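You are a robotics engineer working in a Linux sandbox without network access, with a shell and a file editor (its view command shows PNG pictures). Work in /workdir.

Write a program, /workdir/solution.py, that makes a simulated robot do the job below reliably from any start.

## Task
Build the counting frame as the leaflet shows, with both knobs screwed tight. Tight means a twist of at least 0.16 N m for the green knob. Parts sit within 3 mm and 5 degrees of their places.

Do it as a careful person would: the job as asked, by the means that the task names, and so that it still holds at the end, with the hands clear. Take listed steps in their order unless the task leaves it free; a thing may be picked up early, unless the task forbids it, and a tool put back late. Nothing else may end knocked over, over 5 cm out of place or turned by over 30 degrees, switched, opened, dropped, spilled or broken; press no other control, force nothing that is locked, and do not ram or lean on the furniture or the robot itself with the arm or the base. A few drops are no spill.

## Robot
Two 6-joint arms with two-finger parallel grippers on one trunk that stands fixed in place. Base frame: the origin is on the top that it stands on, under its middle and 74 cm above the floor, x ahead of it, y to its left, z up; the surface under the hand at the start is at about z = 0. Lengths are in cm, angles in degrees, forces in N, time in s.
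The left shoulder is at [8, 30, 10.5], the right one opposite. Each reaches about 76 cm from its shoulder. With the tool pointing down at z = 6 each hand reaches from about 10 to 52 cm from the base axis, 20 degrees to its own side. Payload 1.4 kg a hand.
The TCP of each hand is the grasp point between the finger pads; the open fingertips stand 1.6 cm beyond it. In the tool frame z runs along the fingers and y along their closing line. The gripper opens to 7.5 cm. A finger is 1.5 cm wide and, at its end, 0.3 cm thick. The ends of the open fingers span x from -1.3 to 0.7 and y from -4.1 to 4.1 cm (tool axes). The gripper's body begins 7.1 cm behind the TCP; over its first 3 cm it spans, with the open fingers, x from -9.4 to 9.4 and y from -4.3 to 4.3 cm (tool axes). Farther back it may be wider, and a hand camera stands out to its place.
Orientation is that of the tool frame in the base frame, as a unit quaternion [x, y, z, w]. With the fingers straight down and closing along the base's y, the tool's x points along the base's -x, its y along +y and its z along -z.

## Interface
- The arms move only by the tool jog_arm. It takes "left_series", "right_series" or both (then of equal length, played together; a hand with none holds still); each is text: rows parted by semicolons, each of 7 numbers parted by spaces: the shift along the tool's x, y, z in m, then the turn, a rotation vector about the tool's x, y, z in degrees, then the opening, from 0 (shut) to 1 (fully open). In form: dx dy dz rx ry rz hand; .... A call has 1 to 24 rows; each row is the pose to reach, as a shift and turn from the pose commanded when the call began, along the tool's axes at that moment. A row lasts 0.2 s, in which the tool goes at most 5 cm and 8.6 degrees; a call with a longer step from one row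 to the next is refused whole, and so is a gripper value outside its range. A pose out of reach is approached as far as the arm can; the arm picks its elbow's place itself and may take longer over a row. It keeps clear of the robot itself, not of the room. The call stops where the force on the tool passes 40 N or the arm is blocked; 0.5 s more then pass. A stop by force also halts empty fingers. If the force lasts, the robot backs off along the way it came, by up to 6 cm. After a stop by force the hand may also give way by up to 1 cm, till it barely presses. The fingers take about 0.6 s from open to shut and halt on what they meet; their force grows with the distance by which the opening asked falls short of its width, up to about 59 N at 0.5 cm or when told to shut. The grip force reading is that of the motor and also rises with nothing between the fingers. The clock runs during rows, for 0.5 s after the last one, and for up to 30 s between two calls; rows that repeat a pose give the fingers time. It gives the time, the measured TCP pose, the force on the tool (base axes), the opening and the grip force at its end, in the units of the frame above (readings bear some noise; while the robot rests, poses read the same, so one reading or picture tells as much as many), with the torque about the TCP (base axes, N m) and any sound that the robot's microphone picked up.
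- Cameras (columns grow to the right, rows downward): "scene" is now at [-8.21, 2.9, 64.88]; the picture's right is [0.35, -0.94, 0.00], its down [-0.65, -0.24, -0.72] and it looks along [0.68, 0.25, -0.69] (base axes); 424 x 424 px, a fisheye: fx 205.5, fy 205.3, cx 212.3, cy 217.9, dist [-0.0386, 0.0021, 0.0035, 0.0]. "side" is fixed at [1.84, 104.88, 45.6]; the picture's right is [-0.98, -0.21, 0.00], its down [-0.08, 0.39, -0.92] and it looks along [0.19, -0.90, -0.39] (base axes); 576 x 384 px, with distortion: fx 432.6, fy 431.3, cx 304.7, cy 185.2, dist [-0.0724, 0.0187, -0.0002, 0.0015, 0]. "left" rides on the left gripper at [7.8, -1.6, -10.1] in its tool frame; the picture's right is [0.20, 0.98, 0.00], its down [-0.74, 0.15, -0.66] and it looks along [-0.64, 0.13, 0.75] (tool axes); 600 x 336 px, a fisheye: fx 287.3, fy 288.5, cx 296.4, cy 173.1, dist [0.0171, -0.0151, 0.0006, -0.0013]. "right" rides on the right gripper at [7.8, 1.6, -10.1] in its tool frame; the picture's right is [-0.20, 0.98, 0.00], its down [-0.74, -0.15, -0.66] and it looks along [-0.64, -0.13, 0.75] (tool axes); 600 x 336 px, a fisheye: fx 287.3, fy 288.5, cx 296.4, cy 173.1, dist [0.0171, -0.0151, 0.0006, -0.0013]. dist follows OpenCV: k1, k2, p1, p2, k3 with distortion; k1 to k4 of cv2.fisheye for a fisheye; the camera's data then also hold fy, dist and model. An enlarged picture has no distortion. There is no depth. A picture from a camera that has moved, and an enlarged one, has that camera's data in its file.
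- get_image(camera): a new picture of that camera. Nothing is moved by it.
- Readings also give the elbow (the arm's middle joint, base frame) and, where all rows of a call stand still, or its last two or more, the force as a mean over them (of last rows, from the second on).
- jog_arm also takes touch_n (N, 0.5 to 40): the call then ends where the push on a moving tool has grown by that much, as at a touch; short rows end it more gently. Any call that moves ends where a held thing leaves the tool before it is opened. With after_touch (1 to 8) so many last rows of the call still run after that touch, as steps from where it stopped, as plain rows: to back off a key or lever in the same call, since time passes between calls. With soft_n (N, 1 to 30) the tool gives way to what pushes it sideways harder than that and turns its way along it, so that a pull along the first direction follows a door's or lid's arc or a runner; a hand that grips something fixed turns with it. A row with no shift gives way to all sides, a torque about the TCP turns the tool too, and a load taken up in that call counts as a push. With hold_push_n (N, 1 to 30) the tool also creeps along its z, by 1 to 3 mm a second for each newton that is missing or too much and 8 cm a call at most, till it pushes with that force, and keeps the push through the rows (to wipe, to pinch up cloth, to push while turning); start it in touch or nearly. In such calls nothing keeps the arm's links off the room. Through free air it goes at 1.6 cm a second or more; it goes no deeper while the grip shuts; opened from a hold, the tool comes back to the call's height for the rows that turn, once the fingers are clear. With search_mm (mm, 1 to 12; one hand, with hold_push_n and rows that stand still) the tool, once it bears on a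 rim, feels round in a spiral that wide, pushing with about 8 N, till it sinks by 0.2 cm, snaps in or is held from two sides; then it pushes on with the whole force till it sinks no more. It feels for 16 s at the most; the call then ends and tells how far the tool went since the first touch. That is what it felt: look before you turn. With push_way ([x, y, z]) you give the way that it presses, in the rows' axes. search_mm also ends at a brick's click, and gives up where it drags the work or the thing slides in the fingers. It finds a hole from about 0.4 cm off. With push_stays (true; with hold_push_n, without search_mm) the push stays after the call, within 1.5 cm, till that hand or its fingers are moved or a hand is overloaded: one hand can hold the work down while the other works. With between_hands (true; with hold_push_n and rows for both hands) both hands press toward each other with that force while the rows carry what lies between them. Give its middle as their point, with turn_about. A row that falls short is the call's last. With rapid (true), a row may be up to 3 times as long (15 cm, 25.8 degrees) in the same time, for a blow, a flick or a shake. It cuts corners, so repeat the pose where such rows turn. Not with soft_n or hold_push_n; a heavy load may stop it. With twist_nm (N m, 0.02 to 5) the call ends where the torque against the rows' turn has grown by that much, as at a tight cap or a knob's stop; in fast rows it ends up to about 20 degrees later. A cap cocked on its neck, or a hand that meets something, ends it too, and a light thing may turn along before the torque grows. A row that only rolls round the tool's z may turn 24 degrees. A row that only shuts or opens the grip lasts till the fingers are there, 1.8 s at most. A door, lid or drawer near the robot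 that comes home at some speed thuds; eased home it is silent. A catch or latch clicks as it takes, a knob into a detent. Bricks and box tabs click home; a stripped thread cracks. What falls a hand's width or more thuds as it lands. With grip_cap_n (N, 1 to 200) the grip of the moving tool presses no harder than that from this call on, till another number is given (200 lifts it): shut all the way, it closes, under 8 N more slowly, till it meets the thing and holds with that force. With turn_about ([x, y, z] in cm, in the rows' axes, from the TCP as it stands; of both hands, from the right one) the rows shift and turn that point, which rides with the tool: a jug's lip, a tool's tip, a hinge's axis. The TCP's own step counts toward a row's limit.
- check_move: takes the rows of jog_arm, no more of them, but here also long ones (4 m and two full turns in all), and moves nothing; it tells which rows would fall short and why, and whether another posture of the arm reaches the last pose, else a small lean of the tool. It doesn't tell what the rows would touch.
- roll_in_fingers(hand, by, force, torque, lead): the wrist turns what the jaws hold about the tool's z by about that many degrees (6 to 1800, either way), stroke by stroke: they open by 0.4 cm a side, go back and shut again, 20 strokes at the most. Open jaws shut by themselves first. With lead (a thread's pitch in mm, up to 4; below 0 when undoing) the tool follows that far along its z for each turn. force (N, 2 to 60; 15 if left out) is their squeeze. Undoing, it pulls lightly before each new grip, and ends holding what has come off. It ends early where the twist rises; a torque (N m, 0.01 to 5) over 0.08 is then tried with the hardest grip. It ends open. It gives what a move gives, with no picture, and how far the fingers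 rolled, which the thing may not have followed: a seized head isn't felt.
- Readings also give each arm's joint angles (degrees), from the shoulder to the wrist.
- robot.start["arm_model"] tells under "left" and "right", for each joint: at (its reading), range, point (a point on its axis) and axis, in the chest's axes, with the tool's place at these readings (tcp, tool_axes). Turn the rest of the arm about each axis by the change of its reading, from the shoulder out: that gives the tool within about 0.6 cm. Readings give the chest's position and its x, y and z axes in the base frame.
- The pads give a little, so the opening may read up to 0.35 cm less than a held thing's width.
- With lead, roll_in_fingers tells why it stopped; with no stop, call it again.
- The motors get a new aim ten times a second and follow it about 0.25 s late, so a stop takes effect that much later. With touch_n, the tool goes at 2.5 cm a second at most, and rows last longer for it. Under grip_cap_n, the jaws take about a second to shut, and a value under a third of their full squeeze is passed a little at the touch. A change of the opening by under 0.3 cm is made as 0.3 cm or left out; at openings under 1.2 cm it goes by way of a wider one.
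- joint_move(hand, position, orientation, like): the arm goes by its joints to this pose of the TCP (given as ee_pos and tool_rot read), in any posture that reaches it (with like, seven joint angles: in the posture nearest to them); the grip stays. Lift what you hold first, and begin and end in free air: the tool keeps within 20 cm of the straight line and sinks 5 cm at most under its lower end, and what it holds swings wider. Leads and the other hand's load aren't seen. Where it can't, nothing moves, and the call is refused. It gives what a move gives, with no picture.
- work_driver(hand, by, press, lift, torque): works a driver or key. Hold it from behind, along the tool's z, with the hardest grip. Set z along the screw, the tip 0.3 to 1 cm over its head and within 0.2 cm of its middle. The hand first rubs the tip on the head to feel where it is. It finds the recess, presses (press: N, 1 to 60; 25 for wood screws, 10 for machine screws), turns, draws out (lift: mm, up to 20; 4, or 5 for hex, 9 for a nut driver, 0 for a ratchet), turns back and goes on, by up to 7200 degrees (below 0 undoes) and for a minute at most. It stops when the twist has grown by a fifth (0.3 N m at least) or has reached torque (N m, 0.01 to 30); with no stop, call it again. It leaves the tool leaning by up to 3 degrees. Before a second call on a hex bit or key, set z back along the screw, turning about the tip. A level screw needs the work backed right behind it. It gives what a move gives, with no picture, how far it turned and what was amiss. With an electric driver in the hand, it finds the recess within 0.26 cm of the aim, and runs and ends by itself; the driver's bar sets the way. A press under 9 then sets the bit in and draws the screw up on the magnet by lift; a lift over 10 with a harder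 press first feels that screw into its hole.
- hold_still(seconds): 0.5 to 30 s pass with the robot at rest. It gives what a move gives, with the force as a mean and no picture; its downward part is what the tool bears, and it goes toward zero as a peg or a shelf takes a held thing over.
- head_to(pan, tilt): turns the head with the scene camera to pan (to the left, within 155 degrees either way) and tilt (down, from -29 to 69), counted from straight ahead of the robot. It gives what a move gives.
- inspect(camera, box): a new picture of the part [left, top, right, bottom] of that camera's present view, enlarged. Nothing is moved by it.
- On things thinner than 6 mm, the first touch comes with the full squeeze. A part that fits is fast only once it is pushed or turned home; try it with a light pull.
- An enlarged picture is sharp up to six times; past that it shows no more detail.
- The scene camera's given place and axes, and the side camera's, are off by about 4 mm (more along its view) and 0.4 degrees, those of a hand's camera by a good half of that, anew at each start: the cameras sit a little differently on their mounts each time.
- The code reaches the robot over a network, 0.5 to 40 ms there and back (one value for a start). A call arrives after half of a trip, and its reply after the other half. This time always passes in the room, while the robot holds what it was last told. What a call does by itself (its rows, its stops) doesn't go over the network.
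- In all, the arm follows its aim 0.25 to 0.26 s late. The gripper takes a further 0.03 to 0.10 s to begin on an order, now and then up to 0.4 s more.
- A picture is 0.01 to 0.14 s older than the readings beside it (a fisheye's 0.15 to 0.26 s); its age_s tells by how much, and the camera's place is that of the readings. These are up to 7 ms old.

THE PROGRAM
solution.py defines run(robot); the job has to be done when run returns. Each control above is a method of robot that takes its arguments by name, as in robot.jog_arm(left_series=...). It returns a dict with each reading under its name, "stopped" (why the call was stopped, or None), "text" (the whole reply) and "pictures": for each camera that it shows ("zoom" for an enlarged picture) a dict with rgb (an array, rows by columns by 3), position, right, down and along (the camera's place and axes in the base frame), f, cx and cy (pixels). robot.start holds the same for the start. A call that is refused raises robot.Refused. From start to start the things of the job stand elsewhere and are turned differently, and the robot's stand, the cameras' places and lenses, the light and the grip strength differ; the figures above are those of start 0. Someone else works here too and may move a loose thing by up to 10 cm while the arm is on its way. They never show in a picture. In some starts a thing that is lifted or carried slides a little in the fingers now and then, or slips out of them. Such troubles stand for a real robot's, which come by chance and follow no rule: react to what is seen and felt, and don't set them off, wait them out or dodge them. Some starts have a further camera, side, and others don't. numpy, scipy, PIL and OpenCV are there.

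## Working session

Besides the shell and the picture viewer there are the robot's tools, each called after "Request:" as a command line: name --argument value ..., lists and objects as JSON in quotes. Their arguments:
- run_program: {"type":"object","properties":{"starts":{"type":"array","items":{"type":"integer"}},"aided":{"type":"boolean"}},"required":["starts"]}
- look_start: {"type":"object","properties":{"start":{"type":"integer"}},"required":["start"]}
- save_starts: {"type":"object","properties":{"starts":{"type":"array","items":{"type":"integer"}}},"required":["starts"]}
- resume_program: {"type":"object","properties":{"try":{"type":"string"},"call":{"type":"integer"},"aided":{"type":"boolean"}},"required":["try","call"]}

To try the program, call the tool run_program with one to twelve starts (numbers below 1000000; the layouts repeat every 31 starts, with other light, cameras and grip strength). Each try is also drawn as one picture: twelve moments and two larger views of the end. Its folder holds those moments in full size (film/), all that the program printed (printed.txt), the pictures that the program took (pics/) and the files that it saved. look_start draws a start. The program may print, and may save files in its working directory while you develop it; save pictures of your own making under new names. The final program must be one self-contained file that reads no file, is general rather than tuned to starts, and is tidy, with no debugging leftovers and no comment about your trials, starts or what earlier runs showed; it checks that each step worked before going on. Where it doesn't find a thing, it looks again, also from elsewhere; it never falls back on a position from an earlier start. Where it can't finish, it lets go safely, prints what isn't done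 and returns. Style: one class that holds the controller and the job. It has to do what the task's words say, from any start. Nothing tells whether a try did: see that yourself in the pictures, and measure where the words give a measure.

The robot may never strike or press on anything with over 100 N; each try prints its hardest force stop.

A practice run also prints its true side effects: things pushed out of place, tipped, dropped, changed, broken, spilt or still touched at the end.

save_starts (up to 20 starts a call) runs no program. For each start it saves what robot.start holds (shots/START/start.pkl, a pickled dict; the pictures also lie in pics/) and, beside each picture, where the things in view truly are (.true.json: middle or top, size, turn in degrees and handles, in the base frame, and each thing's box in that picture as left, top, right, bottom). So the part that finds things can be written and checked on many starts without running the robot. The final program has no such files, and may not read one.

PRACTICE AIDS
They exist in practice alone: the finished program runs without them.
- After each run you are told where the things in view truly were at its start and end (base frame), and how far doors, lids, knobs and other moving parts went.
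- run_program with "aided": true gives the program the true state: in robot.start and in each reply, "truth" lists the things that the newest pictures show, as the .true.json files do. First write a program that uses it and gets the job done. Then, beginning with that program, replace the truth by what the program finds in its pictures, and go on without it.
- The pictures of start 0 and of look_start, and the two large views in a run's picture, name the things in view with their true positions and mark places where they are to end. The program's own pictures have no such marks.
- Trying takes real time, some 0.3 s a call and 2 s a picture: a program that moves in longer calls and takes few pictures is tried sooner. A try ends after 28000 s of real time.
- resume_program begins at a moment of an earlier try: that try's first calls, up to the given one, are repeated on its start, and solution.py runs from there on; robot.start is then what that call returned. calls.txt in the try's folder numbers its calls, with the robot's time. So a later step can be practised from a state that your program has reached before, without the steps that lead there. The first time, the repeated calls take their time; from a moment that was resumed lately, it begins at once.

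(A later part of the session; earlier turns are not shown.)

```bash
cd /workdir && cat harness.py && cat src/a_head.py src/b_state.py
```

```text
"""development aids: logging, truth, overlays"""
import sys, time, pickle, json, os
sys.path.insert(0,'/workdir')
from core import *
import core
np.set_printoptions(precision=2,suppress=True,linewidth=170)
class Link:
    def __init__(s,robot):
        s._r=robot; s.start=robot.start; s.Refused=robot.Refused; s.n=0; s.log=[]; s.truth=robot.start.get('truth'); s.t=0
    def __getattr__(s,name):
        def call(**k):
            t0=time.time(); r=getattr(s._r,name)(**k); s.n+=1; r['real']=time.time()-t0; r['wall']=time.time()
            if r.get('truth'): s.truth=r['truth']
            s.t=r.get('t',s.t)
            s.log.append((s.n,name,k,{a:b for a,b in r.items() if a not in('pictures',)}))
            if name in('jog_arm','joint_move','roll_in_fingers'):
                extra=[l for l in r['text'].split('\n') if not l.startswith(('left_','right_','chest','head','t:','truth')) and 'allow a turn' not in l and 'stops so far' not in l and 'mean' not in l]
                if extra or r['stopped']: print(f'  [{s.n}] !!',r['stopped'],extra)
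            return r
        return call
class Dev(FrameBuilder):
    shots=True
    def __init__(s,robot,resume=None):
        link=robot if isinstance(robot,Link) else Link(robot)
        if resume:
            d=pickle.load(open(resume,'rb')); link.n=d.pop('_n'); s.__dict__.update(d); s.robot=link; s.turned={-9.8:0,9.8:0}|s.turned; s.__dict__.setdefault('setbacks',0); [(a.setdefault('engaged',False),a.setdefault('snags',[]),a['held'] and a.setdefault('as_taken',s.things[a['held']]['pose'])) for a in s.arms.values()]
        else: super().__init__(link)
    def checkpoint(s,tag):
        d={k:v for k,v in s.__dict__.items() if k!='robot'}; d['_n']=s.robot.n
        pickle.dump(d,open(f'ck_{s.robot.n}.pkl','wb')); print(f'== {tag}: call {s.robot.n} t={s.robot.t}')
    def save(s): pickle.dump(s.robot.log,open('log.pkl','wb'))
    def overlay(s,view,names=None):
        im=np.clip(view['rgb'][:,:,::-1],0,255).astype(np.uint8).copy()
        e=s.outline(view,names or [n for n in s.things if n in s.slots])
        for u in s.project(view,s.where(view['eye']+' eye'),e['points']): cv2.circle(im,tuple(int(x) for x in np.round(u*8)),6,(255,0,255),-1,cv2.LINE_AA,3)
        return im
    def track(s,view,names=None,**k):
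        if getattr(s,'dump',False):
            pickle.dump({k:v for k,v in s.__dict__.items() if k!='robot'}|{'_n':s.robot.n,'_names':names,'_view':{k:(v.astype(np.uint8) if k=='rgb' else v) for k,v in view.items() if k in('rgb','eye','given','focal','centre','fisheye')}},open(f'tr_{s.robot.n:04d}.pkl','wb'))
        r=super().track(view,names,**k)
        if s.shots: cv2.imwrite(f'ov_{s.robot.n:04d}_{view["eye"]}.jpg',s.overlay(view,names),[1,88])
        return r
    def from_truth(s,tr,noise=0):
        cnt={}; rods=[]; beads=[]
        for t in tr:
            n=t['name']; c=np.array(t['centre'],float); y=t['yaw']
            if 'base' in n: s.put('base','base',upright([c[0],c[1],0],y),[.1,.1,0,0,0,.5])
            elif 'rail' in n: s.put('rail','rail',upright([c[0],c[1],0],y),[.1,.1,0,0,0,.5])
            elif 'tray' in n: pass
            elif 'rod' in n: rods.append((c,y))
            else:
                k='knob' if 'knob' in n else n.split()[0]; cnt[k]=cnt.get(k,0)+1
                s.put(f'{k} {cnt[k]}',k,upright(c),[.1,.1,0,0,0,0])
                if k!='knob': beads.append((c,y))
        if beads: m=np.mean([c for c,y in beads],0); s.put('tray','tray',upright([m[0],m[1],0],beads[0][1]),[0]*6)
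        m=np.mean([c for c,y in rods],0); s.put('holder','holder',upright([m[0],m[1],0],heading(rods[-1][0]-rods[0][0])),[0]*6)
        for i,(c,y) in enumerate(rods): s.put(f'rod {i+1}','rod',upright([c[0],c[1],.5]),[.3,.3,0,2,2,0])
    def true_of(s,name):
        w=s.where(name); kind=s.things[name]['kind']; key={'base':'base','rail':'rail','rail on edge':'rail','rod':'rod','knob':'knob'}.get(kind,kind)
        c=carry(w,{'base':[0,0,9.3],'rail':[0,0,.85],'rail on edge':[0,0,1.6],'rod':[0,0,8]}.get(kind,[0,0,0]))
        ts=[t for t in s.robot.truth or [] if key in t['name']]
        if not ts: return None
        t=min(ts,key=lambda t:np.linalg.norm(c-t['centre']))
        return f"{name}: true {t['centre']} yaw {t['yaw']} tilt {t['tilt']} | est-true {c-t['centre']} lean {lean(w):.1f}"

class T(Dev):
    """prints what happens"""
    focus='base'; t0=time.time(); allswings=False; skip=()
    def steps_left(s): return [x for x in super().steps_left() if not any(k in x[0] for k in s.skip)]
    def say(s,*a): print(f'  [{s.robot.n}]',*a,flush=True)
    def truth_of(s,name):
        if name not in s.things: return ''
        r=s.true_of(name); return r or ''
    def track(s,view,names=None):
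        a={n:s.where(n)[:3,3] for n in(s.focus,'base') if n in s.things}
        sup=super().track(view,names)
        s.say('see',view['eye'],f'f{view["focal"][0]:.0f}',' '.join(f'{k}:{v[0]:.2f}/{v[1]}'+(f' {s.where(k)[:3,3]-a[k]}' if k in a else '') for k,v in sorted(sup.items()) if k in a or k=='rail' or v[0]<.25 and v[1]>10))
        return sup
    def explain(s,views,names,scales):
        log=[]; a={n:s.where(n)[:3,3] for n in names}; dv=views[0]
        def tr(view,_=None):
            r=FrameBuilder.track(s,view); log.append(' '.join(f'{r.get(n,(0,0))[0]:.2f}/{r.get(n,(0,0))[1]}' for n in names)); return r
        s.pre_dump(views[0],names); s.track=tr; r=None
        try: r=super().explain(views,names,scales); return r
        finally:
            del s.track; view=views[0]; k=len(views)
            for i,v in enumerate(views): cv2.imwrite(f'ov_{s.robot.n:04d}_{v["eye"]}{i or ""}.jpg',s.overlay(v),[1,88])
            s.say('confirm',view['eye'],names,' | '.join(' + '.join(log[i:i+k]) for i in range(0,len(log),k)),*[s.where(n)[:3,3]-a[n] for n in names],'MOVED '+r[0] if r and r[0] else '')
    def pre_dump(s,view,doubts):
        if getattr(s,'dump',False): pickle.dump({k:v for k,v in s.__dict__.items() if k!='robot'}|{'_n':s.robot.n,'_doubts':doubts,'_view':{k:(v.astype(np.uint8) if k=='rgb' else v) for k,v in view.items() if k in('rgb','eye','given','focal','centre','fisheye')}},open(f'tr_{s.robot.n:04d}.pkl','wb'))
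    def shows(s,view,name,least=.3):
        r=s.track(view).get(name,(0,0)); s.say('shows',view['eye'],name,np.round(r,2)); return r[1]>=6 and r[0]>least
    def err(s,hand,goal):
        w=s.where(hand); return f'{w[:3,3]-goal[:3,3]} rot {turn_vector(w[:3,:3]@goal[:3,:3].T).round(1)}'
    def settle(s,hand,posture,points,within):
        n=s.robot.n; e=s.astray(hand,posture,points); super().settle(hand,posture,points,within); s.say(f'settle x{s.robot.n-n} {e:.2f} -> {s.astray(hand,posture,points):.2f}')
    def nod(s,hand,angle):
        r=super().nod(hand,angle); s.say(f'nod short {r:.2f} F',s.reading[hand+'_wrist_force'],s.truth_of(s.focus)); return r
    def glide(s,hand,goal,*a,**k):
        r=super().glide(hand,goal,*a,**k); s.say('glide',s.err(hand,goal),'F',s.reading[hand+'_wrist_force']); return r
    def travel(s,hand,goal):
        t=time.time(); super().travel(hand,goal); s.say('travel',hand,s.err(hand,goal) if np.ndim(goal)==2 else '',s.arms[hand]['angles'].round(),round(time.time()-t,1))
    def approach(s,hand,name,tool):
        s.focus=name; print('APPROACH',hand,name,tool[:3,3],'tilt',round(180-lean(tool))); super().approach(hand,name,tool); s.say('at',s.truth_of(name))
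    def take(s,hand,name,tool):
        super().take(hand,name,tool); s.say('taken: width',s.width(hand),'grip',s.things[name]['pose'][:3,3],s.truth_of(name))
    def poise(s,hand,*a):
        r=super().poise(hand,*a); s.say('poised',s.truth_of(s.focus),'| base',s.truth_of('base').split('|')[-1]); return r
    def swing(s,hand,point,grip,az,**k):
        r=super().swing(hand,point,grip,az,**k)
        if 'push' in k or s.allswings: s.say('swing',k.get('push'),round(s.turned.get(s.things[s.focus]['pose'][0,3],0)),r,np.round([az[0],az[-1]]),'M',s.reading[hand+'_torque'],'F',s.reading[hand+'_wrist_force'],f'z {s.where(s.focus)[2,3]:.2f}',s.truth_of(s.focus).split(': ')[-1],s.truth_of('base').split(': ')[-1].split('|')[0])
        return r
    def enter(s,hand,goal,plan,spots,press):
        n=[0]
        def p(*a): n[0]+=1; return press(*a)
        try: super().enter(hand,goal,plan,spots,p)
        finally:
            if n[0]>1: print('NOTE tries',n[0])
    def take_stock(s):
        if not s.__dict__.pop('resumed',False): super().take_stock()
    def survey(s):
        super().survey(); print('SURVEY wanting',s.wanting())
        for n in s.named(*HANDLING): print('    ',s.truth_of(n) or (n,s.where(n)[:3,3]))
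    def step(s,f,*a):
        s.checkpoint(f'{f.__name__}{a} real {time.time()-s.t0:.0f}'); f(*a); print('  done',s.truth_of(s.focus))
    def fit_rod(s,*a): s.step(super().fit_rod,*a)
    def thread_bead(s,*a): s.step(super().thread_bead,*a)
    def fit_rail(s,*a): s.step(super().fit_rail,*a)
    def start_knob(s,*a): s.step(super().start_knob,*a)
    def tighten(s,*a): s.step(super().tighten,*a)
    def shift_base(s,*a):
        s.checkpoint('shift_base'); b=s.truth_of('base').split('|')[0]; super().shift_base(*a); print('NOTE shift',a[0],a[2],a[1][-1][:2,3]-a[1][0][:2,3],round(heading(a[1][-1][:3,0])-heading(a[1][0][:3,0])),b[10:],'>',s.truth_of('base')[10:])
class Tee:
    def __init__(s): s.f=open('log.txt','w'); s.o=sys.stdout; s.buf=''; s.last=''
    def write(s,t):
        s.f.write(t); s.buf+=t
        while '\n' in s.buf:
            l,s.buf=s.buf.split('\n',1)
            if l.startswith('=='): s.last=l[3:].split(' real')[0]+' @'+l.split('call ')[-1].split()[0]
            if l.startswith(('Setback','Not done','The counting','real time','NOTE')) or '!!' in l and 'heard: thud' not in l: s.o.write(f'{l[:170]} [{s.last}]\n')
    def flush(s): s.f.flush()
def go(robot,resume=None,dump=False,skip=(),cls=None):
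    sys.stdout=tee=Tee()
    d=(cls or T)(robot,resume=resume); d.dump=dump; d.skip=skip
    try:
        if resume: d.resumed=True; d.work(); d.finish()
        else: d.build()
    finally:
        d.save(); print('real time',round(time.time()-T.t0),'calls',d.robot.n,'t',d.robot.t); tee.flush(); sys.stdout=tee.o

def go_fresh(robot,start,dump=True,cls=None,turned=None):
    """resume an unlogged try: a new controller, from the saved start and the present readings"""
    link=Link(robot); now=robot.start; link.start=pickle.load(open(f'/workdir/shots/{start}/start.pkl','rb'))
    d=(cls or T)(link); d.dump=dump; link.truth=now.get('truth')
    for h in HANDS: d.track(d.make_view(h,link.start['pictures'][h]),[h+' finger+',h+' finger-'])
    d.take_reading(now)
    for h,a in d.arms.items(): a['command']=d.read_pose(h); a['opening']=d.width(h)
    d.picture('scene')
    try:
        for h in HANDS: d.withdraw(h); d.park(h)
        d.turn_head([25,5,0]); d.picture('scene'); t=[t for t in link.truth if 'base' in t['name']][0]
        d.put('base','base',upright([*t['centre'][:2],0],t['yaw']),[.7,.7,0,0,0,2])
        for kind,x,z in PLACES: d.put_on_base(d.spare_name(kind),kind,x,z)
        d.take_stock(); d.turned.update(turned or {}); d.resumed=True; d.work(); d.finish()
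    finally:
        d.save(); print('real time',round(time.time()-T.t0),'calls',d.robot.n,'t',d.robot.t)
"""Builds the counting frame: three rods, nine beads, the top rail and two knobs.

One Kalman filter holds the poses of all parts together with the errors of the
arms and cameras. It is fed with the parts' outlines as the cameras see them,
and every grip and fit is steered by it.

Lengths are in cm, angles in degrees, and poses are 4 x 4 matrices.
"""
from itertools import permutations, product

import cv2
import numpy as np
from scipy.sparse.csgraph import shortest_path
from scipy.spatial import ConvexHull
from scipy.spatial.transform import Rotation

HANDS = ('left', 'right')
JOINTS = [0, 1, 3, 4, 5, 6]             # the entries of a joint reading that move
UP = np.array([0.0, 0.0, 1.0])
FULL_OPENING = 7.5
SHOULDER = np.eye(6)[1]                 # the joint that lifts and lowers the whole arm
JOINT_MARGIN = np.array([4, 4, 4, 3.5, 8, 4])
SEAT = np.array([-0.25, 0.0, 0.9])      # where on the pads a part is held, in the tool's frame
PLAY = np.array([0.2, 0.15, 0.12, 0.15, 0.2, 0.25])     # by which a joint may differ from its reading from move to move
STIFFNESS = np.array([80, 80, 80, 10, 10, 10])          # of the joints, in N m to the radian
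DELAY = np.array([0, 0, 0, 0.42, 0.42, 0.42])           # the rows by which the wrist's joints follow later than the others
FREE = np.inf
PARKED = np.array([-140.0, 15, 62, 80, 90, 0])          # swung back, out of the head's view of the table
WAITING = np.array([-65.0, 0, 62, 84, 90, 0])           # swung aside with a part, but still over the table
LOOKOUTS = np.array([[-70, -25, 35, 45, 60, -105], [70, 35, 95, 76, 120, 105]])       # the range of postures to look from
SLIDE = np.array([0.4, 0.03, 0.4, 0.5, 4, 0.5])     # by which a part may slide and turn between the pads
NUDGE = np.array([1.2, 1.2, 0, 0, 0, 4])            # by which a thing may have been pushed and still be followed
CREEP = [0.1, 0.1, 0, 0, 0, 0.4]        # by which the base moves as it is worked on
LIFT = 3.2                              # by which a part is lifted clear of where it stood
HOVER = 1.8                             # the height over its mate to which a part is brought
POISE = 1.3                             # and that at which it is lined up
BODY_BALLS = 19                         # of the balls that cover a hand, the first so many cover all but its fingers
CHART_STEP = 0.25                       # cm to a pixel on a plan of the table
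MAST = np.array([(-0.6 - 0.13 * z, 0, z, 3.4) for z in range(11, 50, 3)])      # as balls

# The parts. The base's x runs from the "2" hole to the "4" hole, with the digits on its -y side.
PLATE_TOP = 2.8
HOLE_FLOOR = 0.7
POST_X = 9.8
POST_TOP = 15.8
STUD_TOP = 18.6
ROD_LENGTH = 16.0
HOLDER_PITCH = 4.5
HOLDER_FLOOR = 0.5
HOLDER_TOP = 2.5
TRAY_FLOOR = 0.5
BEAD_HEIGHT = 2.6
BEAD_RADIUS = 1.6
THREADED = 1.7                          # how far a bead is led down its rod
RAIL_HEIGHT = 1.7
RAIL_WIDTH = 3.2
KNOB_HEIGHT = 2.4
BASE_WEIGHT = 3.0                       # N
FRAME_WEIGHT = 4.5
THREAD_PITCH = 0.1
THREAD_ANGLE = 2160                     # through which a knob turns from its first thread to its seat
TIGHT = 0.26                            # N m over the idle reading: the task's 0.16, with a margin
KNOB_SEATED = POST_TOP + RAIL_HEIGHT + KNOB_HEIGHT / 2
KNOB_STARTED = KNOB_SEATED + THREAD_PITCH * THREAD_ANGLE / 360
ROWS = (('red', 2, -5.0), ('yellow', 3, 0.0), ('blue', 4, 5.0))     # colour, beads, x of the hole
COLOURS = ('red', 'yellow', 'blue')
LACQUERS = COLOURS + ('green',)
PLACES = ([('rod', x, HOLE_FLOOR) for _, _, x in ROWS]               # kind, x and z, in the leaflet's order
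          + [(colour, x, PLATE_TOP + (i + 0.5) * BEAD_HEIGHT) for colour, count, x in ROWS for i in range(count)]
          + [('rail', 0.0, POST_TOP)] + [('knob', x, KNOB_STARTED) for x in (-POST_X, POST_X)])
< truncated lines 237-390 >
...ttice([0], np.linspace(-20, 20, 9), [0.7, 2]), lattice([0], [-20.5, 20.5], [4, 7, 10, 13])])),
                       lattice([-1.5], np.linspace(-20, 20, 9), [0]), carry(LEAFLET_REST, lattice([0], [-23, 23], [1, 4, 7, 10]))),
    'base': base_pattern(), 'frame': base_pattern(lattice(LENGTHWISE, [-1, 0, 1], [POST_TOP + RAIL_HEIGHT])),
    'rail': pattern('wood', pose(), range(0, 180, 3), 0.7, [1, 1, 0, 0, 0, 3], lattice(LENGTHWISE, [-1.2, 1.2], [0.85]),
                    lattice(LENGTHWISE, [-2.9, 2.9], [0.85]), lattice([-13.1, 13.1], [-1, 0, 1], [0.85])),
    'rod': pattern('wood', pose(HOLDER_FLOOR * UP), range(0, 360, 30), 0.75, [1, 1, 0, 2, 2, 0],
                   np.linspace([0, -0.2, 3.2], [0, 0.2, 15.8], 12),
                   lattice([0], [-1.4, 1.4], [4, 7, 10, 13, 16]), lattice([0], [0], [0, 0.8, 17.7, 18.5])),
    'knob': ball_pattern('green', 1.3, KNOB_HEIGHT / 2),
    **{colour: ball_pattern(colour, BEAD_RADIUS, TRAY_FLOOR + BEAD_HEIGHT / 2) for colour in COLOURS},
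}
STOCK = {'leaflet': 1, 'base': 1, 'rail': 1, 'rod': 3, **{colour: count for colour, count, _ in ROWS}, 'knob': 2}


def grips(*holds):
    """Tool poses in a part's frame, each from the x and z of the spot held and the tool's tilt."""
    xs, zs, tilts = np.array(holds, float).T
    return pose(np.column_stack([xs, 0 * xs, zs]), tool_rotation(0, tilts)) @ pose(-SEAT)


# How each kind of part is handled: its width in the fingers, the opening to come with, the depth to which it is led in,
# its play on the base, the turns about its z that leave it the same, and the grips to choose from.
BALL_TILTS = (-35, -27, -15, 0, 8, 14, 20, 27, 35, 43)
HANDLING = {
    'base': dict(width=1.7, opening=4.0, spins=[0], grips=np.vstack([
        upright([x, 0, 0], azimuth) @ grips((0, 12.5, 14), (0, 12.5, 26))
        for x in (-POST_X, POST_X) for azimuth in range(0, 360, 20)])),
    'rod': dict(width=0.9, opening=3.0, depth=PLATE_TOP - HOLE_FLOOR, play=[0.03, 0.03, 0.03, 0.7, 0.7, 0],
                spins=range(0, 360, 15),
                grips=grips((0, 14, 14), (0, 12.5, 8), (0, 12.5, 14), (0, 12.5, 20), (0, 11, 26), (0, 14, 26), (0, 12.5, 35))),
    'rail': dict(width=3.1, opening=5.2, depth=STUD_TOP - POST_TOP, play=[0.03, 0.03, 0.05, 0, 0, 0.2], spins=[0, 180],
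                 grips=grips(*[(x, 1.3, tilt) for x in (0, -5, 5) for tilt in (14, 20, 27, 35, 43)])),
    'rail on edge': dict(width=1.65, opening=3.0, spins=[0], grips=np.vstack([
        upright([0, 0, 0], azimuth) @ grips(*[(x, 2.5, tilt) for x in (0, -5, 5) for tilt in (14, 27)]) for azimuth in (0, 180)])),
    'knob': dict(width=2.65, opening=4.6, play=[0.02, 0.02, 0.1, 0, 0, 0], spins=range(0, 360, 6),
                 grips=grips(*[(0, 0.2, tilt) for tilt in BALL_TILTS])),
    **{colour: dict(width=3.05, opening=4.8, depth=THREADED, play=[0.1, 0.1, 0.05, 0, 0, 0], spins=range(0, 360, 15),
                    grips=grips(*[(0, 0, tilt) for tilt in BALL_TILTS])) for colour in COLOURS},
}


class FrameBuilder:
    """The controller and the job."""

    def __init__(self, robot):
        self.robot = robot
        self.random = np.random.default_rng(0)
        self.cov = np.zeros((0, 0))     # of all errors that the filter estimates
        self.slots = {}                 # where a thing's errors are in cov
        self.things = {}                # name: kind, parent, pose in the parent's frame
        self.adrift = set()             # things in the filter that are being looked for anew
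        self.tight = set()              # the x of each post whose knob is tight
        self.turned = {-POST_X: 0, POST_X: 0}       # how far the knob on each post has been turned
        self.setbacks = 0               # troubles since the last step that worked
        self.arms = {}
        self.lenses = {}
        self.head = np.eye(4)           # the scene camera's pose as the robot gives it
        self.reading = robot.start
        self.put('trunk', 'mount', np.eye(4), [0, 0, 0, 1.2, 1.5, 0])
        self.things['footing'] = dict(kind='footing', parent=None, pose=np.eye(4))
        for hand in HANDS:
            self.add_arm(hand)
        self.take_reading(robot.start)
        for eye in ('scene',) + HANDS:
            self.add_camera(eye)

    # ---- The estimated state -------------------------------------------------------------

    def reserve(self, name, spread):
        if name not in self.slots:
            self.slots[name] = len(self.cov) + np.arange(6)
            self.cov = np.pad(self.cov, (0, 6))
        slot = self.slots[name]
        self.cov[slot, :] = self.cov[:, slot] = 0
        self.cov[slot, slot] = np.square(spread)

    def add_arm(self, hand):
        model = self.reading['arm_model'][hand]
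        chest = np.array(self.reading['chest position'])
        axes, points = unit(np.array(model['axis'])[JOINTS]), np.array(model['point'])[JOINTS] + chest
        screws = np.zeros((6, 4, 4))
        screws[:, :3, :3] = np.cross(np.eye(3)[None], axes[:, None])
        screws[:, :3, 3] = np.cross(points, axes)
        tool = pose(np.array(model['tcp']) + chest, turn(turn_vector(np.array(model['tool_axes']).T)))
        limits = np.array(model['range'])[JOINTS]
        self.arms[hand] = dict(
            axes=axes, points=points, screws=screws, tool=tool, at=np.array(model['at'])[JOINTS],
            low=limits[:, 0] + JOINT_MARGIN, high=limits[:, 1] - JOINT_MARGIN,
            bias=np.zeros(6), play=np.zeros(6), angles=np.array(model['at'])[JOINTS],
            command=self.read_pose(hand), way=np.zeros(6), trim=np.zeros(6), opening=FULL_OPENING, held=None,
            engaged=False, snags=[])
        self.put(hand + ' mount', 'mount', np.eye(4), [2, 2, 2, 0.3, 0.3, 0.2], 'trunk')
        self.reserve((hand, 'bias'), [0.8, 1.0, 1.0, 2.5, 2.0, 2.0])
        self.reserve((hand, 'play'), PLAY)
        self.pin(hand, [0, 0, 0], None, tool[:3, 3], [0.4] * 3)         # in sum, the errors shift the TCP but little
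        for kind in ('finger+', 'finger-', 'palm'):
            self.things[f'{hand} {kind}'] = dict(kind=kind, parent=hand, pose=np.eye(4))

    def add_camera(self, eye):
        view = self.make_view(eye, self.robot.start['pictures'][eye])
        self.lenses[eye] = {key: view[key] for key in ('focal', 'centre', 'fisheye', 'size', 'tint')}
        if eye == 'scene':
            self.head = view['given']
            self.put(eye + ' eye', 'mount', np.eye(4), [0.3, 0.3, 0.5, 0.35, 0.35, 0.35], 'head')
        else:
            mount = self.arms[eye]['mount'] = inverse(self.motor_pose(eye, self.arms[eye]['angles'])) @ view['given']
            self.put(eye + ' eye', 'mount', mount, [0.17, 0.17, 0.25, 0.2, 0.2, 0.2], eye)

    def put(self, name, kind, local, spread, parent=None):
        """Enters a thing anew, with the spread of its shift and turn in its own axes."""
        self.things[name] = dict(kind=kind, parent=parent, pose=local)
        self.reserve(name, spread)

    def loosen(self, name, spread, frame=None):
        """Lets a thing have shifted and turned by about so much, in its own or another frame."""
        own = self.where(name)
        link = np.linalg.solve(twists(own), twists(own if frame is None else frame)) * spread
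        self.cov[np.ix_(self.slots[name], self.slots[name])] += link @ link.T

    def where(self, name):
        """The estimated true pose of a thing or of a hand's TCP."""
        if name is None:
            return np.eye(4)
        if name == 'head':
            return self.head
        if name in HANDS:
            return self.tool_pose(name, self.true_angles(name))
        thing = self.things[name]
        return self.where(thing['parent']) @ thing['pose']

    def true_angles(self, hand):
        arm = self.arms[hand]
        return arm['angles'] + arm['bias'] + arm['play']

    def sway(self, name):
        """The twist that each of the filter's errors gives to a thing."""
        result = np.zeros((6, len(self.cov)))
        if name in HANDS:
            result = self.sway(name + ' mount')
            axes, points = self.joint_axes(name, self.chain(name, self.true_angles(name)))
            for part in ('bias', 'play'):
                result[:, self.slots[name, part]] = np.radians(np.hstack([np.cross(points, axes), axes]).T)
        elif name in self.things:
            result = self.sway(self.things[name]['parent'])
            if name in self.slots:
                result[:, self.slots[name]] = twists(self.where(name))
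        return result

    def correct(self, errors):
        for name, slot in self.slots.items():
            step = errors[slot]
            if name in self.things:
                self.things[name]['pose'] = self.things[name]['pose'] @ pose(step[:3], turn(step[3:]))
            elif name[0] in HANDS:
                self.arms[name[0]][name[1]] = self.arms[name[0]][name[1]] + step

    def attach(self, name, parent):
        """From now on a thing moves with another."""
        own = self.where(name)
        link = np.eye(len(self.cov))
        link[self.slots[name]] = np.linalg.solve(twists(own), self.sway(name) - self.sway(parent))
        self.cov = link @ self.cov @ link.T
        self.things[name].update(parent=parent, pose=inverse(self.where(parent)) @ own)

    def pin(self, name, point, other, place, spread):
        """Tells the filter that a point of a thing lies at a place of another, along the axes given a spread."""
        frame, point = self.where(other), carry(self.where(name), point)
        known = np.isfinite(spread)
        sway = self.sway(name) - self.sway(other)
        rates = (frame[:3, :3].T @ (sway[:3] + np.cross(sway[3:].T, point).T))[known]
        gain = self.cov @ rates.T @ np.linalg.inv(rates @ self.cov @ rates.T + np.diag(np.square(spread)[known]))
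        self.correct(gain @ (place - carry(inverse(frame), point))[known])
        self.cov -= gain @ rates @ self.cov

    def doubt(self, name, other, point):
        """The spread, along x, y and z, of one thing's place against another's at a point."""
        sway = self.sway(name) - self.sway(other)
        shift = sway[:3] + np.cross(sway[3:].T, point).T
        return np.sqrt(np.abs(np.diag(shift @ self.cov @ shift.T)))

    def named(self, *kinds):
        return [name for name, thing in self.things.items() if thing['kind'] in kinds]

    def loose(self, *kinds):
        return [name for name in self.named(*kinds) if self.things[name]['parent'] != 'base']

    def fitted(self, *kinds, x=None):
        """The parts of some kinds, or of any, that are on the base; with an x, those at that hole or post."""
        return [name for name in self.named(*(kinds or HANDLING)) if self.things[name]['parent'] == 'base'
                and (x is None or abs(self.things[name]['pose'][0, 3] - x) < 2)]

    def vacant(self):
        """The places on the base that are still empty."""
        return [(kind, x, z) for kind, x, z in PLACES
                if all(abs(self.things[name]['pose'][2, 3] - z) > 1.2 for name in self.fitted(kind, x=x))]

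    def put_on_base(self, name, kind, x, z):
        self.put(name, kind, pose([x, 0, z]), HANDLING[kind]['play'], 'base')

    def spare_name(self, kind):
        if STOCK[kind] == 1:
            return kind
        return next(name for name in (f'{kind} {i + 1}' for i in range(STOCK[kind])) if name not in self.things)

    def carrying(self):
        return any(arm['held'] for arm in self.arms.values())

    def snapshot(self):
        return (self.cov.copy(), {name: dict(thing) for name, thing in self.things.items()},
                {hand: (arm['bias'], arm['play']) for hand, arm in self.arms.items()})

    def restore(self, snapshot):
        self.cov = np.pad(snapshot[0], (0, len(self.cov) - len(snapshot[0])))
        self.things = {name: dict(thing) for name, thing in snapshot[1].items()}
        for hand, arm in self.arms.items():
            arm['bias'], arm['play'] = snapshot[2][hand]

    # ---- Kinematics ----------------------------------------------------------------------

    def chain(self, hand, angles):
        """How each link has moved from its pose in the arm's model."""
        arm = self.arms[hand]
        change = np.radians(angles - arm['at'])[..., None, None]
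        links = np.eye(4) + np.sin(change) * arm['screws'] + (1 - np.cos(change)) * (arm['screws'] @ arm['screws'])
        links[..., 0, :, :] = self.where(hand + ' mount') @ links[..., 0, :, :]
        for i in range(1, 6):
            links[..., i, :, :] = links[..., i - 1, :, :] @ links[..., i, :, :]
        return links

    def joint_axes(self, hand, links):
        arm = self.arms[hand]
        rotations = links[..., :3, :3]
        return ((rotations @ arm['axes'][..., None])[..., 0],
                (rotations @ arm['points'][..., None])[..., 0] + links[..., :3, 3])

    def tool_pose(self, hand, angles):
        return self.chain(hand, angles)[..., 5, :, :] @ self.arms[hand]['tool']

    def motor_pose(self, hand, angles):
        """The tool pose that the robot reads, or is to be given, for its motors' angles."""
        return inverse(self.where(hand + ' mount')) @ self.tool_pose(hand, angles)

    def motor_angles(self, hand, reading, seed):
        return self.solve(hand, self.where(hand + ' mount') @ reading, seed)[0][0]

    def solve(self, hand, poses, seed=None):
        """Joint angles for tool poses, and their distance from the joints' limits (below 0: out of reach)."""
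        arm = self.arms[hand]
        poses = np.reshape(poses, (-1, 4, 4))
        if seed is None:
            bearing = heading(poses[:, :3, 3] - arm['points'][0])
            roll = (heading(poses[:, :3, 1]) - 90 - bearing + 180) % 360 - 180
            seed = np.tile([0.0, 10, 90, 60, 90, 0], (len(poses), 1))
            seed[:, 0], seed[:, 5] = bearing * arm['axes'][0, 2], roll * arm['axes'][5, 2]
        angles = np.array(np.broadcast_to(seed, (len(poses), 6)), float)
        weights = np.array([1, 1, 1, 20, 20, 20.0])
        for _ in range(30):
            links = self.chain(hand, angles)
            now = links[:, 5] @ arm['tool']
            axes, points = self.joint_axes(hand, links)
            error = weights * np.hstack([poses[:, :3, 3] - now[:, :3, 3], np.radians(
                turn_vector(poses[:, :3, :3] @ now[:, :3, :3].transpose(0, 2, 1)))])
            if np.abs(error).max() < 1e-3:
                break
            rates = weights * np.concatenate([np.cross(axes, now[:, None, :3, 3] - points), axes], 2)
            step = np.degrees(np.linalg.solve(rates @ rates.transpose(0, 2, 1) + 0.5 * np.eye(6),
                                              rates @ error[..., None])[..., 0])
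            angles += step * np.minimum(1, 25 / (np.abs(step).max(1, keepdims=True) + 1e-9))
        motors = angles - arm['bias']
        margin = np.minimum(motors - arm['low'], arm['high'] - motors).min(1)
        return angles, np.where(np.abs(error).max(1) < 0.02, margin, -99.0)
```

```bash
cd /workdir && cat src/d_vision.py
```

```text
    # ---- Pictures ------------------------------------------------------------------------

    def make_view(self, eye, picture):
        rgb = picture['rgb'].astype(np.float32)
        axes = np.array([picture['right'], picture['down'], picture['along']]).T
        red, green, blue = np.log(cv2.GaussianBlur(rgb, (0, 0), 0.8) + 12).transpose(2, 0, 1)
        greenness, warmth = 2 * green - red - blue, red - blue
        if eye in self.lenses:
            tint = self.lenses[eye]['tint']
        else:
            grey = (np.abs(greenness) < 0.12) & (warmth < 0.08) & (warmth > -0.3) & (green > 3.9)
            tint = float(np.median(greenness[grey])) if grey.sum() > 500 else 0.0
        return dict(eye=eye, rgb=rgb, sharp=cv2.GaussianBlur(rgb, (0, 0), 0.7), soft=cv2.GaussianBlur(rgb, (0, 0), 3.5),
                    given=pose(picture['position'], turn(turn_vector(axes))),
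                    focal=np.array([picture['f'], picture.get('fy', picture['f'])]),
                    centre=np.array([picture['cx'], picture['cy']]), size=np.array(rgb.shape[1::-1]),
                    fisheye=picture['dist'] if picture.get('model') == 'fisheye' else None,
                    tint=tint, greenness=greenness - tint, warmth=warmth, level=green, paints={})

    def picture(self, eye, points=None):
        """A new view from a camera: all of it, or enlarged round some points."""
        if points is None:
            picture = self.robot.get_image(camera=eye)['pictures'][eye]
        else:
            lens = self.lenses[eye]
            pixels = self.project(lens, self.where(eye + ' eye'), np.reshape(points, (-1, 3)))
            pixels = np.clip(pixels, 0, lens['size'])
            half = np.clip(np.ptp(pixels, axis=0).max() / 2 + 10, lens['size'].max() / 12, lens['size'].min() / 2 - 1)
            middle = np.clip((pixels.min(0) + pixels.max(0)) / 2, half, lens['size'] - half)
            box = [int(value) for value in np.concatenate([middle - half, middle + half])]
            picture = self.robot.inspect(camera=eye, box=box)['pictures']['zoom']
        view = self.make_view(eye, picture)
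        if eye == 'scene':
            self.head = view['given']
        else:
            arm = self.arms[eye]
            arm['angles'] = self.motor_angles(eye, view['given'] @ inverse(arm['mount']), arm['angles'])
        return view

    def turn_head(self, point):
        offset = np.asarray(point) - self.head[:3, 3]
        pan, tilt = heading(offset), np.degrees(np.arctan2(-offset[2], np.hypot(*offset[:2])))
        if unit(offset) @ self.head[:3, 2] < np.cos(np.radians(12)):
            self.take_reading(self.robot.head_to(pan=float(pan), tilt=float(min(tilt, 68))))
            self.take_reading(self.robot.hold_still(seconds=0.5))
            self.picture('scene')
            self.loosen('scene eye', [0.02, 0.02, 0.02, 0.03, 0.03, 0.03])

    def head_view(self, points):
        self.turn_head((np.min(points, axis=0) + np.max(points, axis=0)) / 2)
        return self.picture('scene', points)

    @staticmethod
    def project(lens, camera, points):
        local = (points - camera[:3, 3]) @ camera[:3, :3]
        if lens['fisheye'] is None:
            return lens['centre'] + lens['focal'] * local[..., :2] / np.maximum(local[..., 2:], 1e-3)
        radius = np.linalg.norm(local[..., :2], axis=-1, keepdims=True) + 1e-9
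        angle = np.arctan2(radius, local[..., 2:])
        bent = angle * np.polyval(np.append(lens['fisheye'][::-1], 1), np.minimum(angle ** 2, 2))
        return lens['centre'] + lens['focal'] * local[..., :2] / radius * bent

    @staticmethod
    def sample(image, pixels):
        grid = pixels.reshape(-1, pixels.shape[-2], 2).astype(np.float32)
        values = cv2.remap(image, grid, None, cv2.INTER_LINEAR, borderMode=cv2.BORDER_REPLICATE)
        return values.reshape(pixels.shape[:-1] + image.shape[2:])

    @staticmethod
    def paint_map(view, paint):
        """How well each pixel's colour fits a paint, from 0 to 1."""
        if paint not in view['paints']:
            def rise(values, low, high):
                return np.clip((values - low) / (high - low), 0, 1)
            green, warm, level = view['greenness'], view['warmth'], view['level']
            view['paints'][paint] = {
                'wood': lambda: rise(green, 0.0, 0.07) * rise(green, 0.38, 0.24) * rise(warm - np.maximum(green, 0.1), -0.02, 0.09),
                'red': lambda: rise(green, -0.2, -0.4) * rise(warm, 0.15, 0.4),
                'yellow': lambda: rise(green, 0.2, 0.4) * rise(warm, 0.3, 0.6),
                'blue': lambda: rise(warm, -0.3, -0.55),
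                'green': lambda: rise(green, 0.2, 0.45) * rise(warm, 0.35, 0.15),
                'dark': lambda: rise(np.abs(green), 0.25, 0.12) * rise(warm, 0.3, 0.15) * rise(level, 5.1, 4.8),
                'steel': lambda: rise(np.abs(green), 0.25, 0.12) * rise(warm, 0.2, 0.05),
                'hole': lambda: rise(cv2.blur(level, (45, 45)) - level, 0.1, 0.4),
                'white': lambda: rise(np.abs(green), 0.12, 0.06) * rise(warm, 0.2, 0.1) * rise(level, 4.6, 4.85),
            }[paint]().astype(np.float32)
        return view['paints'][paint]

    # ---- Tracking by outlines ------------------------------------------------------------

    def placed_solids(self):
        solids = []
        for name, thing in self.things.items():
            frame, standing = self.where(name), thing['kind'] == 'rod' and thing['parent'] is None
            solids += [(name, frame, part) for part in SHAPES['standing rod' if standing else thing['kind']]]
        return solids

    @staticmethod
    def hidden(eye, points, solids, owners):
        """Which points lie behind one of the solids, other than the one that they belong to."""
        result = np.zeros(len(points), bool)
        rays = points - eye
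        lengths = np.linalg.norm(rays, axis=1)
        for index, (_, frame, part) in enumerate(solids):
            if part['flat']:
                continue
            middle = carry(frame, part['middle']) - eye
            near = np.linalg.norm(np.cross(rays, middle), axis=1) < (np.linalg.norm(part['half']) + 0.2) * lengths
            near = np.flatnonzero(near & ~result & (owners != index))
            planes = part['planes']
            room = 0.06 - planes[:, :3] @ carry(inverse(frame), eye) - planes[:, 3]
            slopes = rays[near] @ frame[:3, :3] @ planes[:, :3].T + 1e-9
            enter = np.where(slopes < 0, room / slopes, 0).max(1)
            leave = np.where(slopes > 0, room / slopes, 9).min(1)
            result[near] = (enter < leave) & (enter < 1)
        return result

    def behind_arms(self, eye, points):
        """Which points lie behind an arm or the body of a hand."""
        balls = np.vstack([np.hstack([limbs, tool[:, :BODY_BALLS]])[0]
                           for limbs, tool in (self.arm_balls(hand, self.true_angles(hand)) for hand in HANDS)])
        centres, radii = balls[:, :3] - eye, balls[:, 3]
        squares, along = np.sum(centres ** 2, axis=1), unit(points - eye) @ centres.T
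        between = (along > 0) & (along < np.linalg.norm(points - eye, axis=1)[:, None]) & (squares > (radii + 3) ** 2)
        return np.any(between & (squares - along ** 2 < radii ** 2), axis=1)

    def outline(self, view, names, spacing=5):
        """Points on the visible outlines of things, with their outward directions and their owners."""
        camera = self.where(view['eye'] + ' eye')
        eye = camera[:3, 3]
        solids = self.placed_solids()
        found = [np.zeros((0, 7))]
        for index, (name, frame, part) in enumerate(solids):
            if name not in names or part['paint'] is None:
                continue
            corners = carry(frame, part['points'])
            rays = unit(corners - eye)
            ahead = unit(rays.mean(0))
            if (rays @ ahead).min() < 0.1 or (rays @ camera[:3, 2]).max() < 0.3:
                continue
            across = unit(np.cross(ahead, [0.31, 0.53, 0.79]))
            flat = rays @ np.array([across, np.cross(ahead, across)]).T / (rays @ ahead)[:, None]
            ring = cv2.convexHull((1000 * flat).astype(np.float32), returnPoints=False)[:, 0]
            after = np.roll(ring, -1)
            run = np.append(0, np.cumsum(np.linalg.norm(rays[after] - rays[ring], axis=1))) * view['focal'][0]
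            count = int(np.clip(run[-1] / spacing, 12, 1500))
            at = np.interp((np.arange(count) + 0.5) * run[-1] / count, run, np.arange(len(run)))
            side = at.astype(int)
            first, second = corners[ring[side]], corners[after[side]]
            weight = (at - side) / np.linalg.norm(second - eye, axis=1)
            weight /= weight + (1 - at + side) / np.linalg.norm(first - eye, axis=1)
            outward = unit(np.cross(first - eye, second - eye))
            outward *= -np.sign(outward @ ahead)[:, None]
            found.append(np.column_stack([first + weight[:, None] * (second - first), outward, np.full(count, index)]))
        found = np.vstack(found)
        pixels = self.project(view, camera, found[:, :3])
        found = found[np.all((pixels > 4) & (pixels < view['size'] - 5), axis=1)
                      & (unit(found[:, :3] - eye) @ camera[:3, 2] > 0.45)]
        owners = found[:, 6].astype(int)
        edge = dict(points=found[:, :3], outward=found[:, 3:6], owners=owners,
                    names=np.array([name for name, _, _ in solids])[owners],
                    paints=np.array([str(part['paint']) for _, _, part in solids])[owners])
        nearer = 0.5 * np.array([part['flat'] for _, _, part in solids])[owners, None] * unit(eye - edge['points'])
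        seen = ~self.hidden(eye, edge['points'] + nearer, solids, owners) & ~self.behind_arms(eye, edge['points'])
        return {key: values[seen] for key, values in edge.items()}

    def linearise(self, view, edge):
        """The outline's pixels, their outward normals, and how the filter's errors would move them."""
        camera, points = self.where(view['eye'] + ' eye'), edge['points']
        pixels = self.project(view, camera, points)
        slopes = np.stack([(self.project(view, camera, points + 1e-4 * axis) - pixels) * 1e4 for axis in np.eye(3)], 2)
        along = unit((slopes @ np.cross(edge['outward'], points - camera[:3, 3])[..., None])[..., 0])
        normals = np.column_stack([-along[:, 1], along[:, 0]])
        normals *= np.sign(np.einsum('ni,nij,nj->n', normals, slopes, edge['outward']))[:, None]
        by_twist = np.concatenate([slopes, np.cross(points[:, None], slopes)], 2)
        flow = np.zeros((len(points), 2, len(self.cov)))
        own = self.sway(view['eye'] + ' eye')
        for name in set(edge['names']):
            flow[edge['names'] == name] = by_twist[edge['names'] == name] @ (self.sway(name) - own)
        return pixels, normals, flow

    def paint_at(self, view, paints, pixels):
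        """The fit of each outline point's paint at its row of pixels."""
        values = np.zeros(pixels.shape[:-1], np.float32)
        for paint in set(paints):
            values[paints == paint] = self.sample(self.paint_map(view, paint), pixels[paints == paint])
        return values

    def search(self, view, names, root):
        """Tries out many likely errors and returns those under which the outlines fit the colours best."""
        edge = self.outline(view, names)
        if len(edge['points']) < 8:
            return np.zeros(len(root))
        chosen = self.random.permutation(len(edge['points']))[:350]
        edge = {key: values[chosen] for key, values in edge.items()}
        pixels, normals, flow = self.linearise(view, edge)
        spreads = flow.reshape(-1, len(root)) @ root
        sizes, modes = np.linalg.eigh(spreads.T @ spreads / len(pixels))
        sizes = np.sqrt(np.abs(sizes[::-1]))
        modes = root @ modes[:, ::-1][:, :min(8, np.sum(sizes > 1.2))]
        count = modes.shape[1]
        if not count:
            return np.zeros(len(root))
        moves = (flow @ modes).astype(np.float32)
        best, spread = np.zeros((1, count)), 1.4 * (sizes[:count] / sizes[0]) ** 0.5
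        for scale in (1, 0.5, 0.25, 0.12, 0.06):
            tries = best[self.random.integers(len(best), size=700)]
            tries = np.vstack([best, tries + self.random.normal(size=tries.shape) * scale * spread])
            shifted = pixels[:, None] + (moves @ tries.T.astype(np.float32)).transpose(0, 2, 1)
            step = max(2.5, 0.25 * scale * sizes[0]) * normals[:, None]
            fit = self.paint_at(view, edge['paints'], shifted - step) - self.paint_at(view, edge['paints'], shifted + step)
            score = 60 * fit.mean(0) - 0.5 * np.sum(tries ** 2, axis=1)
            best, spread = tries[np.argsort(-score)[:12]], 1.4 * (sizes[0] / sizes[:count]) ** 0.5
        return modes @ best[0]

    def find_edges(self, view, edge, pixels, normals, reach, size):
        """Along each normal, the offset of the likeliest edge and how far it can be trusted."""
        offsets = np.arange(-np.ceil(reach.max()) - 1, np.ceil(reach.max()) + 1.1, 0.5)

        def line(shift):
            return pixels[:, None] + (offsets + shift)[..., None] * normals[:, None]

        along = 1.5 * np.column_stack([-normals[:, 1], normals[:, 0]])[:, None]
        sharp, soft = (sum(self.sample(image, line(0.5) + side * along) - self.sample(image, line(-0.5) + side * along)
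                           for side in (-1, 0, 1)) / 3 for image in (view['sharp'], view['soft']))
        change = sharp - soft
        change = 2.5 * change - 1.5 * change.mean(2, keepdims=True)
        strength = 1.35 * np.linalg.norm(change, axis=2) / (self.sample(view['soft'], line(0)).mean((1, 2))[:, None] + 20)
        strength *= np.sum(sharp * (sharp - soft), axis=2) > 0
        # Lacquer mirrors the room at its rim and shows its colour only farther in.
        rim = np.where(np.isin(edge['paints'], LACQUERS), 0.2 * size, 0)[:, None]
        inside = np.max([self.paint_at(view, edge['paints'], line(-depth)) for depth in (2, 2 + rim / 2, 3 + rim)], axis=0)
        paint = (inside * (1 - 0.6 * self.paint_at(view, edge['paints'], line(3))))[:, 1:-1]
        before, peak, after = strength[:, :-2], strength[:, 1:-1], strength[:, 2:]
        trust = (peak >= before) * (peak > after) * peak ** 2 / (peak ** 2 + 0.07 ** 2) * paint
        offsets = offsets[1:-1]
        pick = np.arange(len(pixels)), np.argmax(trust * peak ** 0.3 * np.exp(-(offsets / reach[:, None]) ** 2), axis=1)
        bend = np.minimum(before[pick] - 2 * peak[pick] + after[pick], -1e-6)
        return offsets[pick[1]] + np.clip(0.25 * (before[pick] - after[pick]) / bend, -0.5, 0.5), trust[pick]

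    def track(self, view, names=None):
        """Updates the filter from the outlines in a view. Returns the share of each outline that was found."""
        if names is None:
            names = [name for name in self.things if name in self.slots]
        values, vectors = np.linalg.eigh(self.cov)
        root = (vectors * np.sqrt(np.abs(values)))[:, values > 1e-7]
        total = self.search(view, names, root)
        self.correct(total)
        support, count = {}, root.shape[1]
        for reach in (10, 7, 5, 3.5, 2.5, 2.5):
            edge = self.outline(view, names)
            if len(edge['points']) < 8:
                break
            pixels, normals, flow = self.linearise(view, edge)
            rates = np.einsum('ni,nij->nj', normals, flow)
            eye = self.where(view['eye'] + ' eye')[:3, 3]
            size = view['focal'][0] / np.linalg.norm(edge['points'] - eye, axis=1)       # pixels to the cm
            scale = max(1, np.median(size) / 35)
            reach = np.minimum(np.maximum(4 * np.linalg.norm(rates @ root, axis=1), 3.5 * scale), reach * scale)
            offsets, trust = self.find_edges(view, edge, pixels, normals, reach, size)
            offsets += rates @ total
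            # In any one view, each solid may look a little too large or small, and a little shifted.
            quirks = np.column_stack([np.hypot(0.35, 0.015 * size), normals * np.hypot(0.15, 0.015 * size)[:, None]])
            owned = edge['owners'][:, None] == np.unique(edge['owners'])
            design = np.hstack([rates @ root, (owned[:, :, None] * quirks[:, None]).reshape(len(pixels), -1)])
            misfit = offsets - rates @ total
            for _ in range(3):
                weights = trust / (1 + (misfit / (0.45 * reach)) ** 2) ** 2
                weighted = design.T * (weights / (0.7 ** 2 + (0.03 * size) ** 2))
                information = weighted @ design + np.eye(len(weighted))
                solution = np.linalg.solve(information, weighted @ offsets)
                misfit = offsets - design @ solution
            self.correct(root @ solution[:count] - total)
            total = root @ solution[:count]
            self.cov = root @ np.linalg.inv(information)[:count, :count] @ root.T
            support = {str(name): (float(weights[edge['names'] == name].mean()), int(np.sum(edge['names'] == name)))
                       for name in set(edge['names'])}
        return support

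    def explain(self, views, names, scales):
        """Tracks some views under each guess at which of some things has moved, and how far, and keeps the best guess.

        Returns the thing that has moved, if any, and for each thing its support in all views and its least belief in one.
        """
        before, best, others = self.snapshot(), (-np.inf,), []
        for moved, scale in [(None, 0), *product(names, scales)]:
            self.restore(before)
            hand = moved and self.things[moved]['parent']
            if hand in HANDS:
                if scale > 1:
                    self.things[moved]['pose'] = self.arms[hand]['as_taken']
                self.loosen(moved, scale * SLIDE, self.where(hand) @ pose(SEAT))
            elif moved:
                self.loosen(moved, scale ** 0.5 * NUDGE)
            supports, pooled, least = [self.track(view) for view in views], {}, {}
            for name in names:
                shares, counts = np.minimum([support.get(name, (0, 0)) for support in supports], 60).T
                pooled[name] = shares @ counts / max(counts.sum(), 1), counts.sum()
                least[name] = self.belief(shares, counts).min()
            score = sum(self.belief(*found) for found in pooled.values()) - 0.07 * scale ** 0.5
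            others.append(sum(np.prod(found) for support in supports for name, found in support.items() if self.things[name]['parent'] not in HANDS))
            if hand in HANDS:
                score -= max(others[0] - others[-1] - 10, 0) / 100     # it gains nothing by taking over the edges behind it
            if score > best[0]:
                best = (score, moved, pooled, least, self.snapshot())
        self.restore(best[4])
        return best[1:4]

    @staticmethod
    def belief(share, count):
        """The share of an outline that was found, drawn toward a middling one where few points are in view."""
        return (share * count + 0.4 * 8) / (count + 8)

    def shows(self, view, name, least=0.3):
        """Tracks a view and tells whether a thing is plain to see in it."""
        share, count = self.track(view).get(name, (0, 0))
        return count >= 6 and share > least

    def watch(self, hand, *names):
        """Makes sure of some things with a hand's camera, and with the head's too where that leaves a doubt.

        A rod always does, as one view tells little of how it leans. If a thing has gone far, the plan no longer holds.
        """
        if 'base' in names:
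            self.loosen('base', CREEP)
        view, before = self.picture(hand), self.snapshot()
        spots = {name: self.where(name)[:3, 3] for name in names if self.things[name]['parent'] not in HANDS}
        moved, support, _ = self.explain([view], names, [1])
        doubtful = [name for name in names
                    if name == moved or support[name][0] < 0.3 or support[name][1] < 20 or self.things[name]['kind'] == 'rod']
        if doubtful:
            self.restore(before)
            views = [self.head_view(np.vstack([self.corners(name) for name in doubtful])), view]
            before = self.snapshot()
            support = self.explain(views, names, [1, 3])[1]
            for name, spot in spots.items():
                if self.belief(*support[name]) < 0.23:
                    self.restore(before)
                    raise RuntimeError(f'the {name} is not where it was')
                if np.linalg.norm(self.where(name)[:3, 3] - spot) > 1.3:
                    raise RuntimeError(f'the {name} has been moved')

    def look(self, hand):
        self.track(self.picture(hand))

    def peer(self, hand, points):
        """Looks closely, with a hand's camera and the head's, at the part in that hand and round some points."""
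        name, points = self.arms[hand]['held'], (points[:, None] + [[3, 3, 3], [-3, -3, -3]]).reshape(-1, 3)
        views = [self.picture(hand), self.picture(hand, points), self.head_view(points)]
        before = self.snapshot()
        if self.explain(views, [name], [])[2][name] < 0.22:
            self.restore(before)
            if self.explain(views, [name], [1, 3])[2][name] < 0.12 - 0.04 * self.setbacks:
                self.restore(before)
                raise RuntimeError(f'the {name} is not seen in the {hand} hand')

    def corners(self, name):
        return carry(self.where(name), np.vstack([part['points'] for part in SHAPES[self.things[name]['kind']]]))
```

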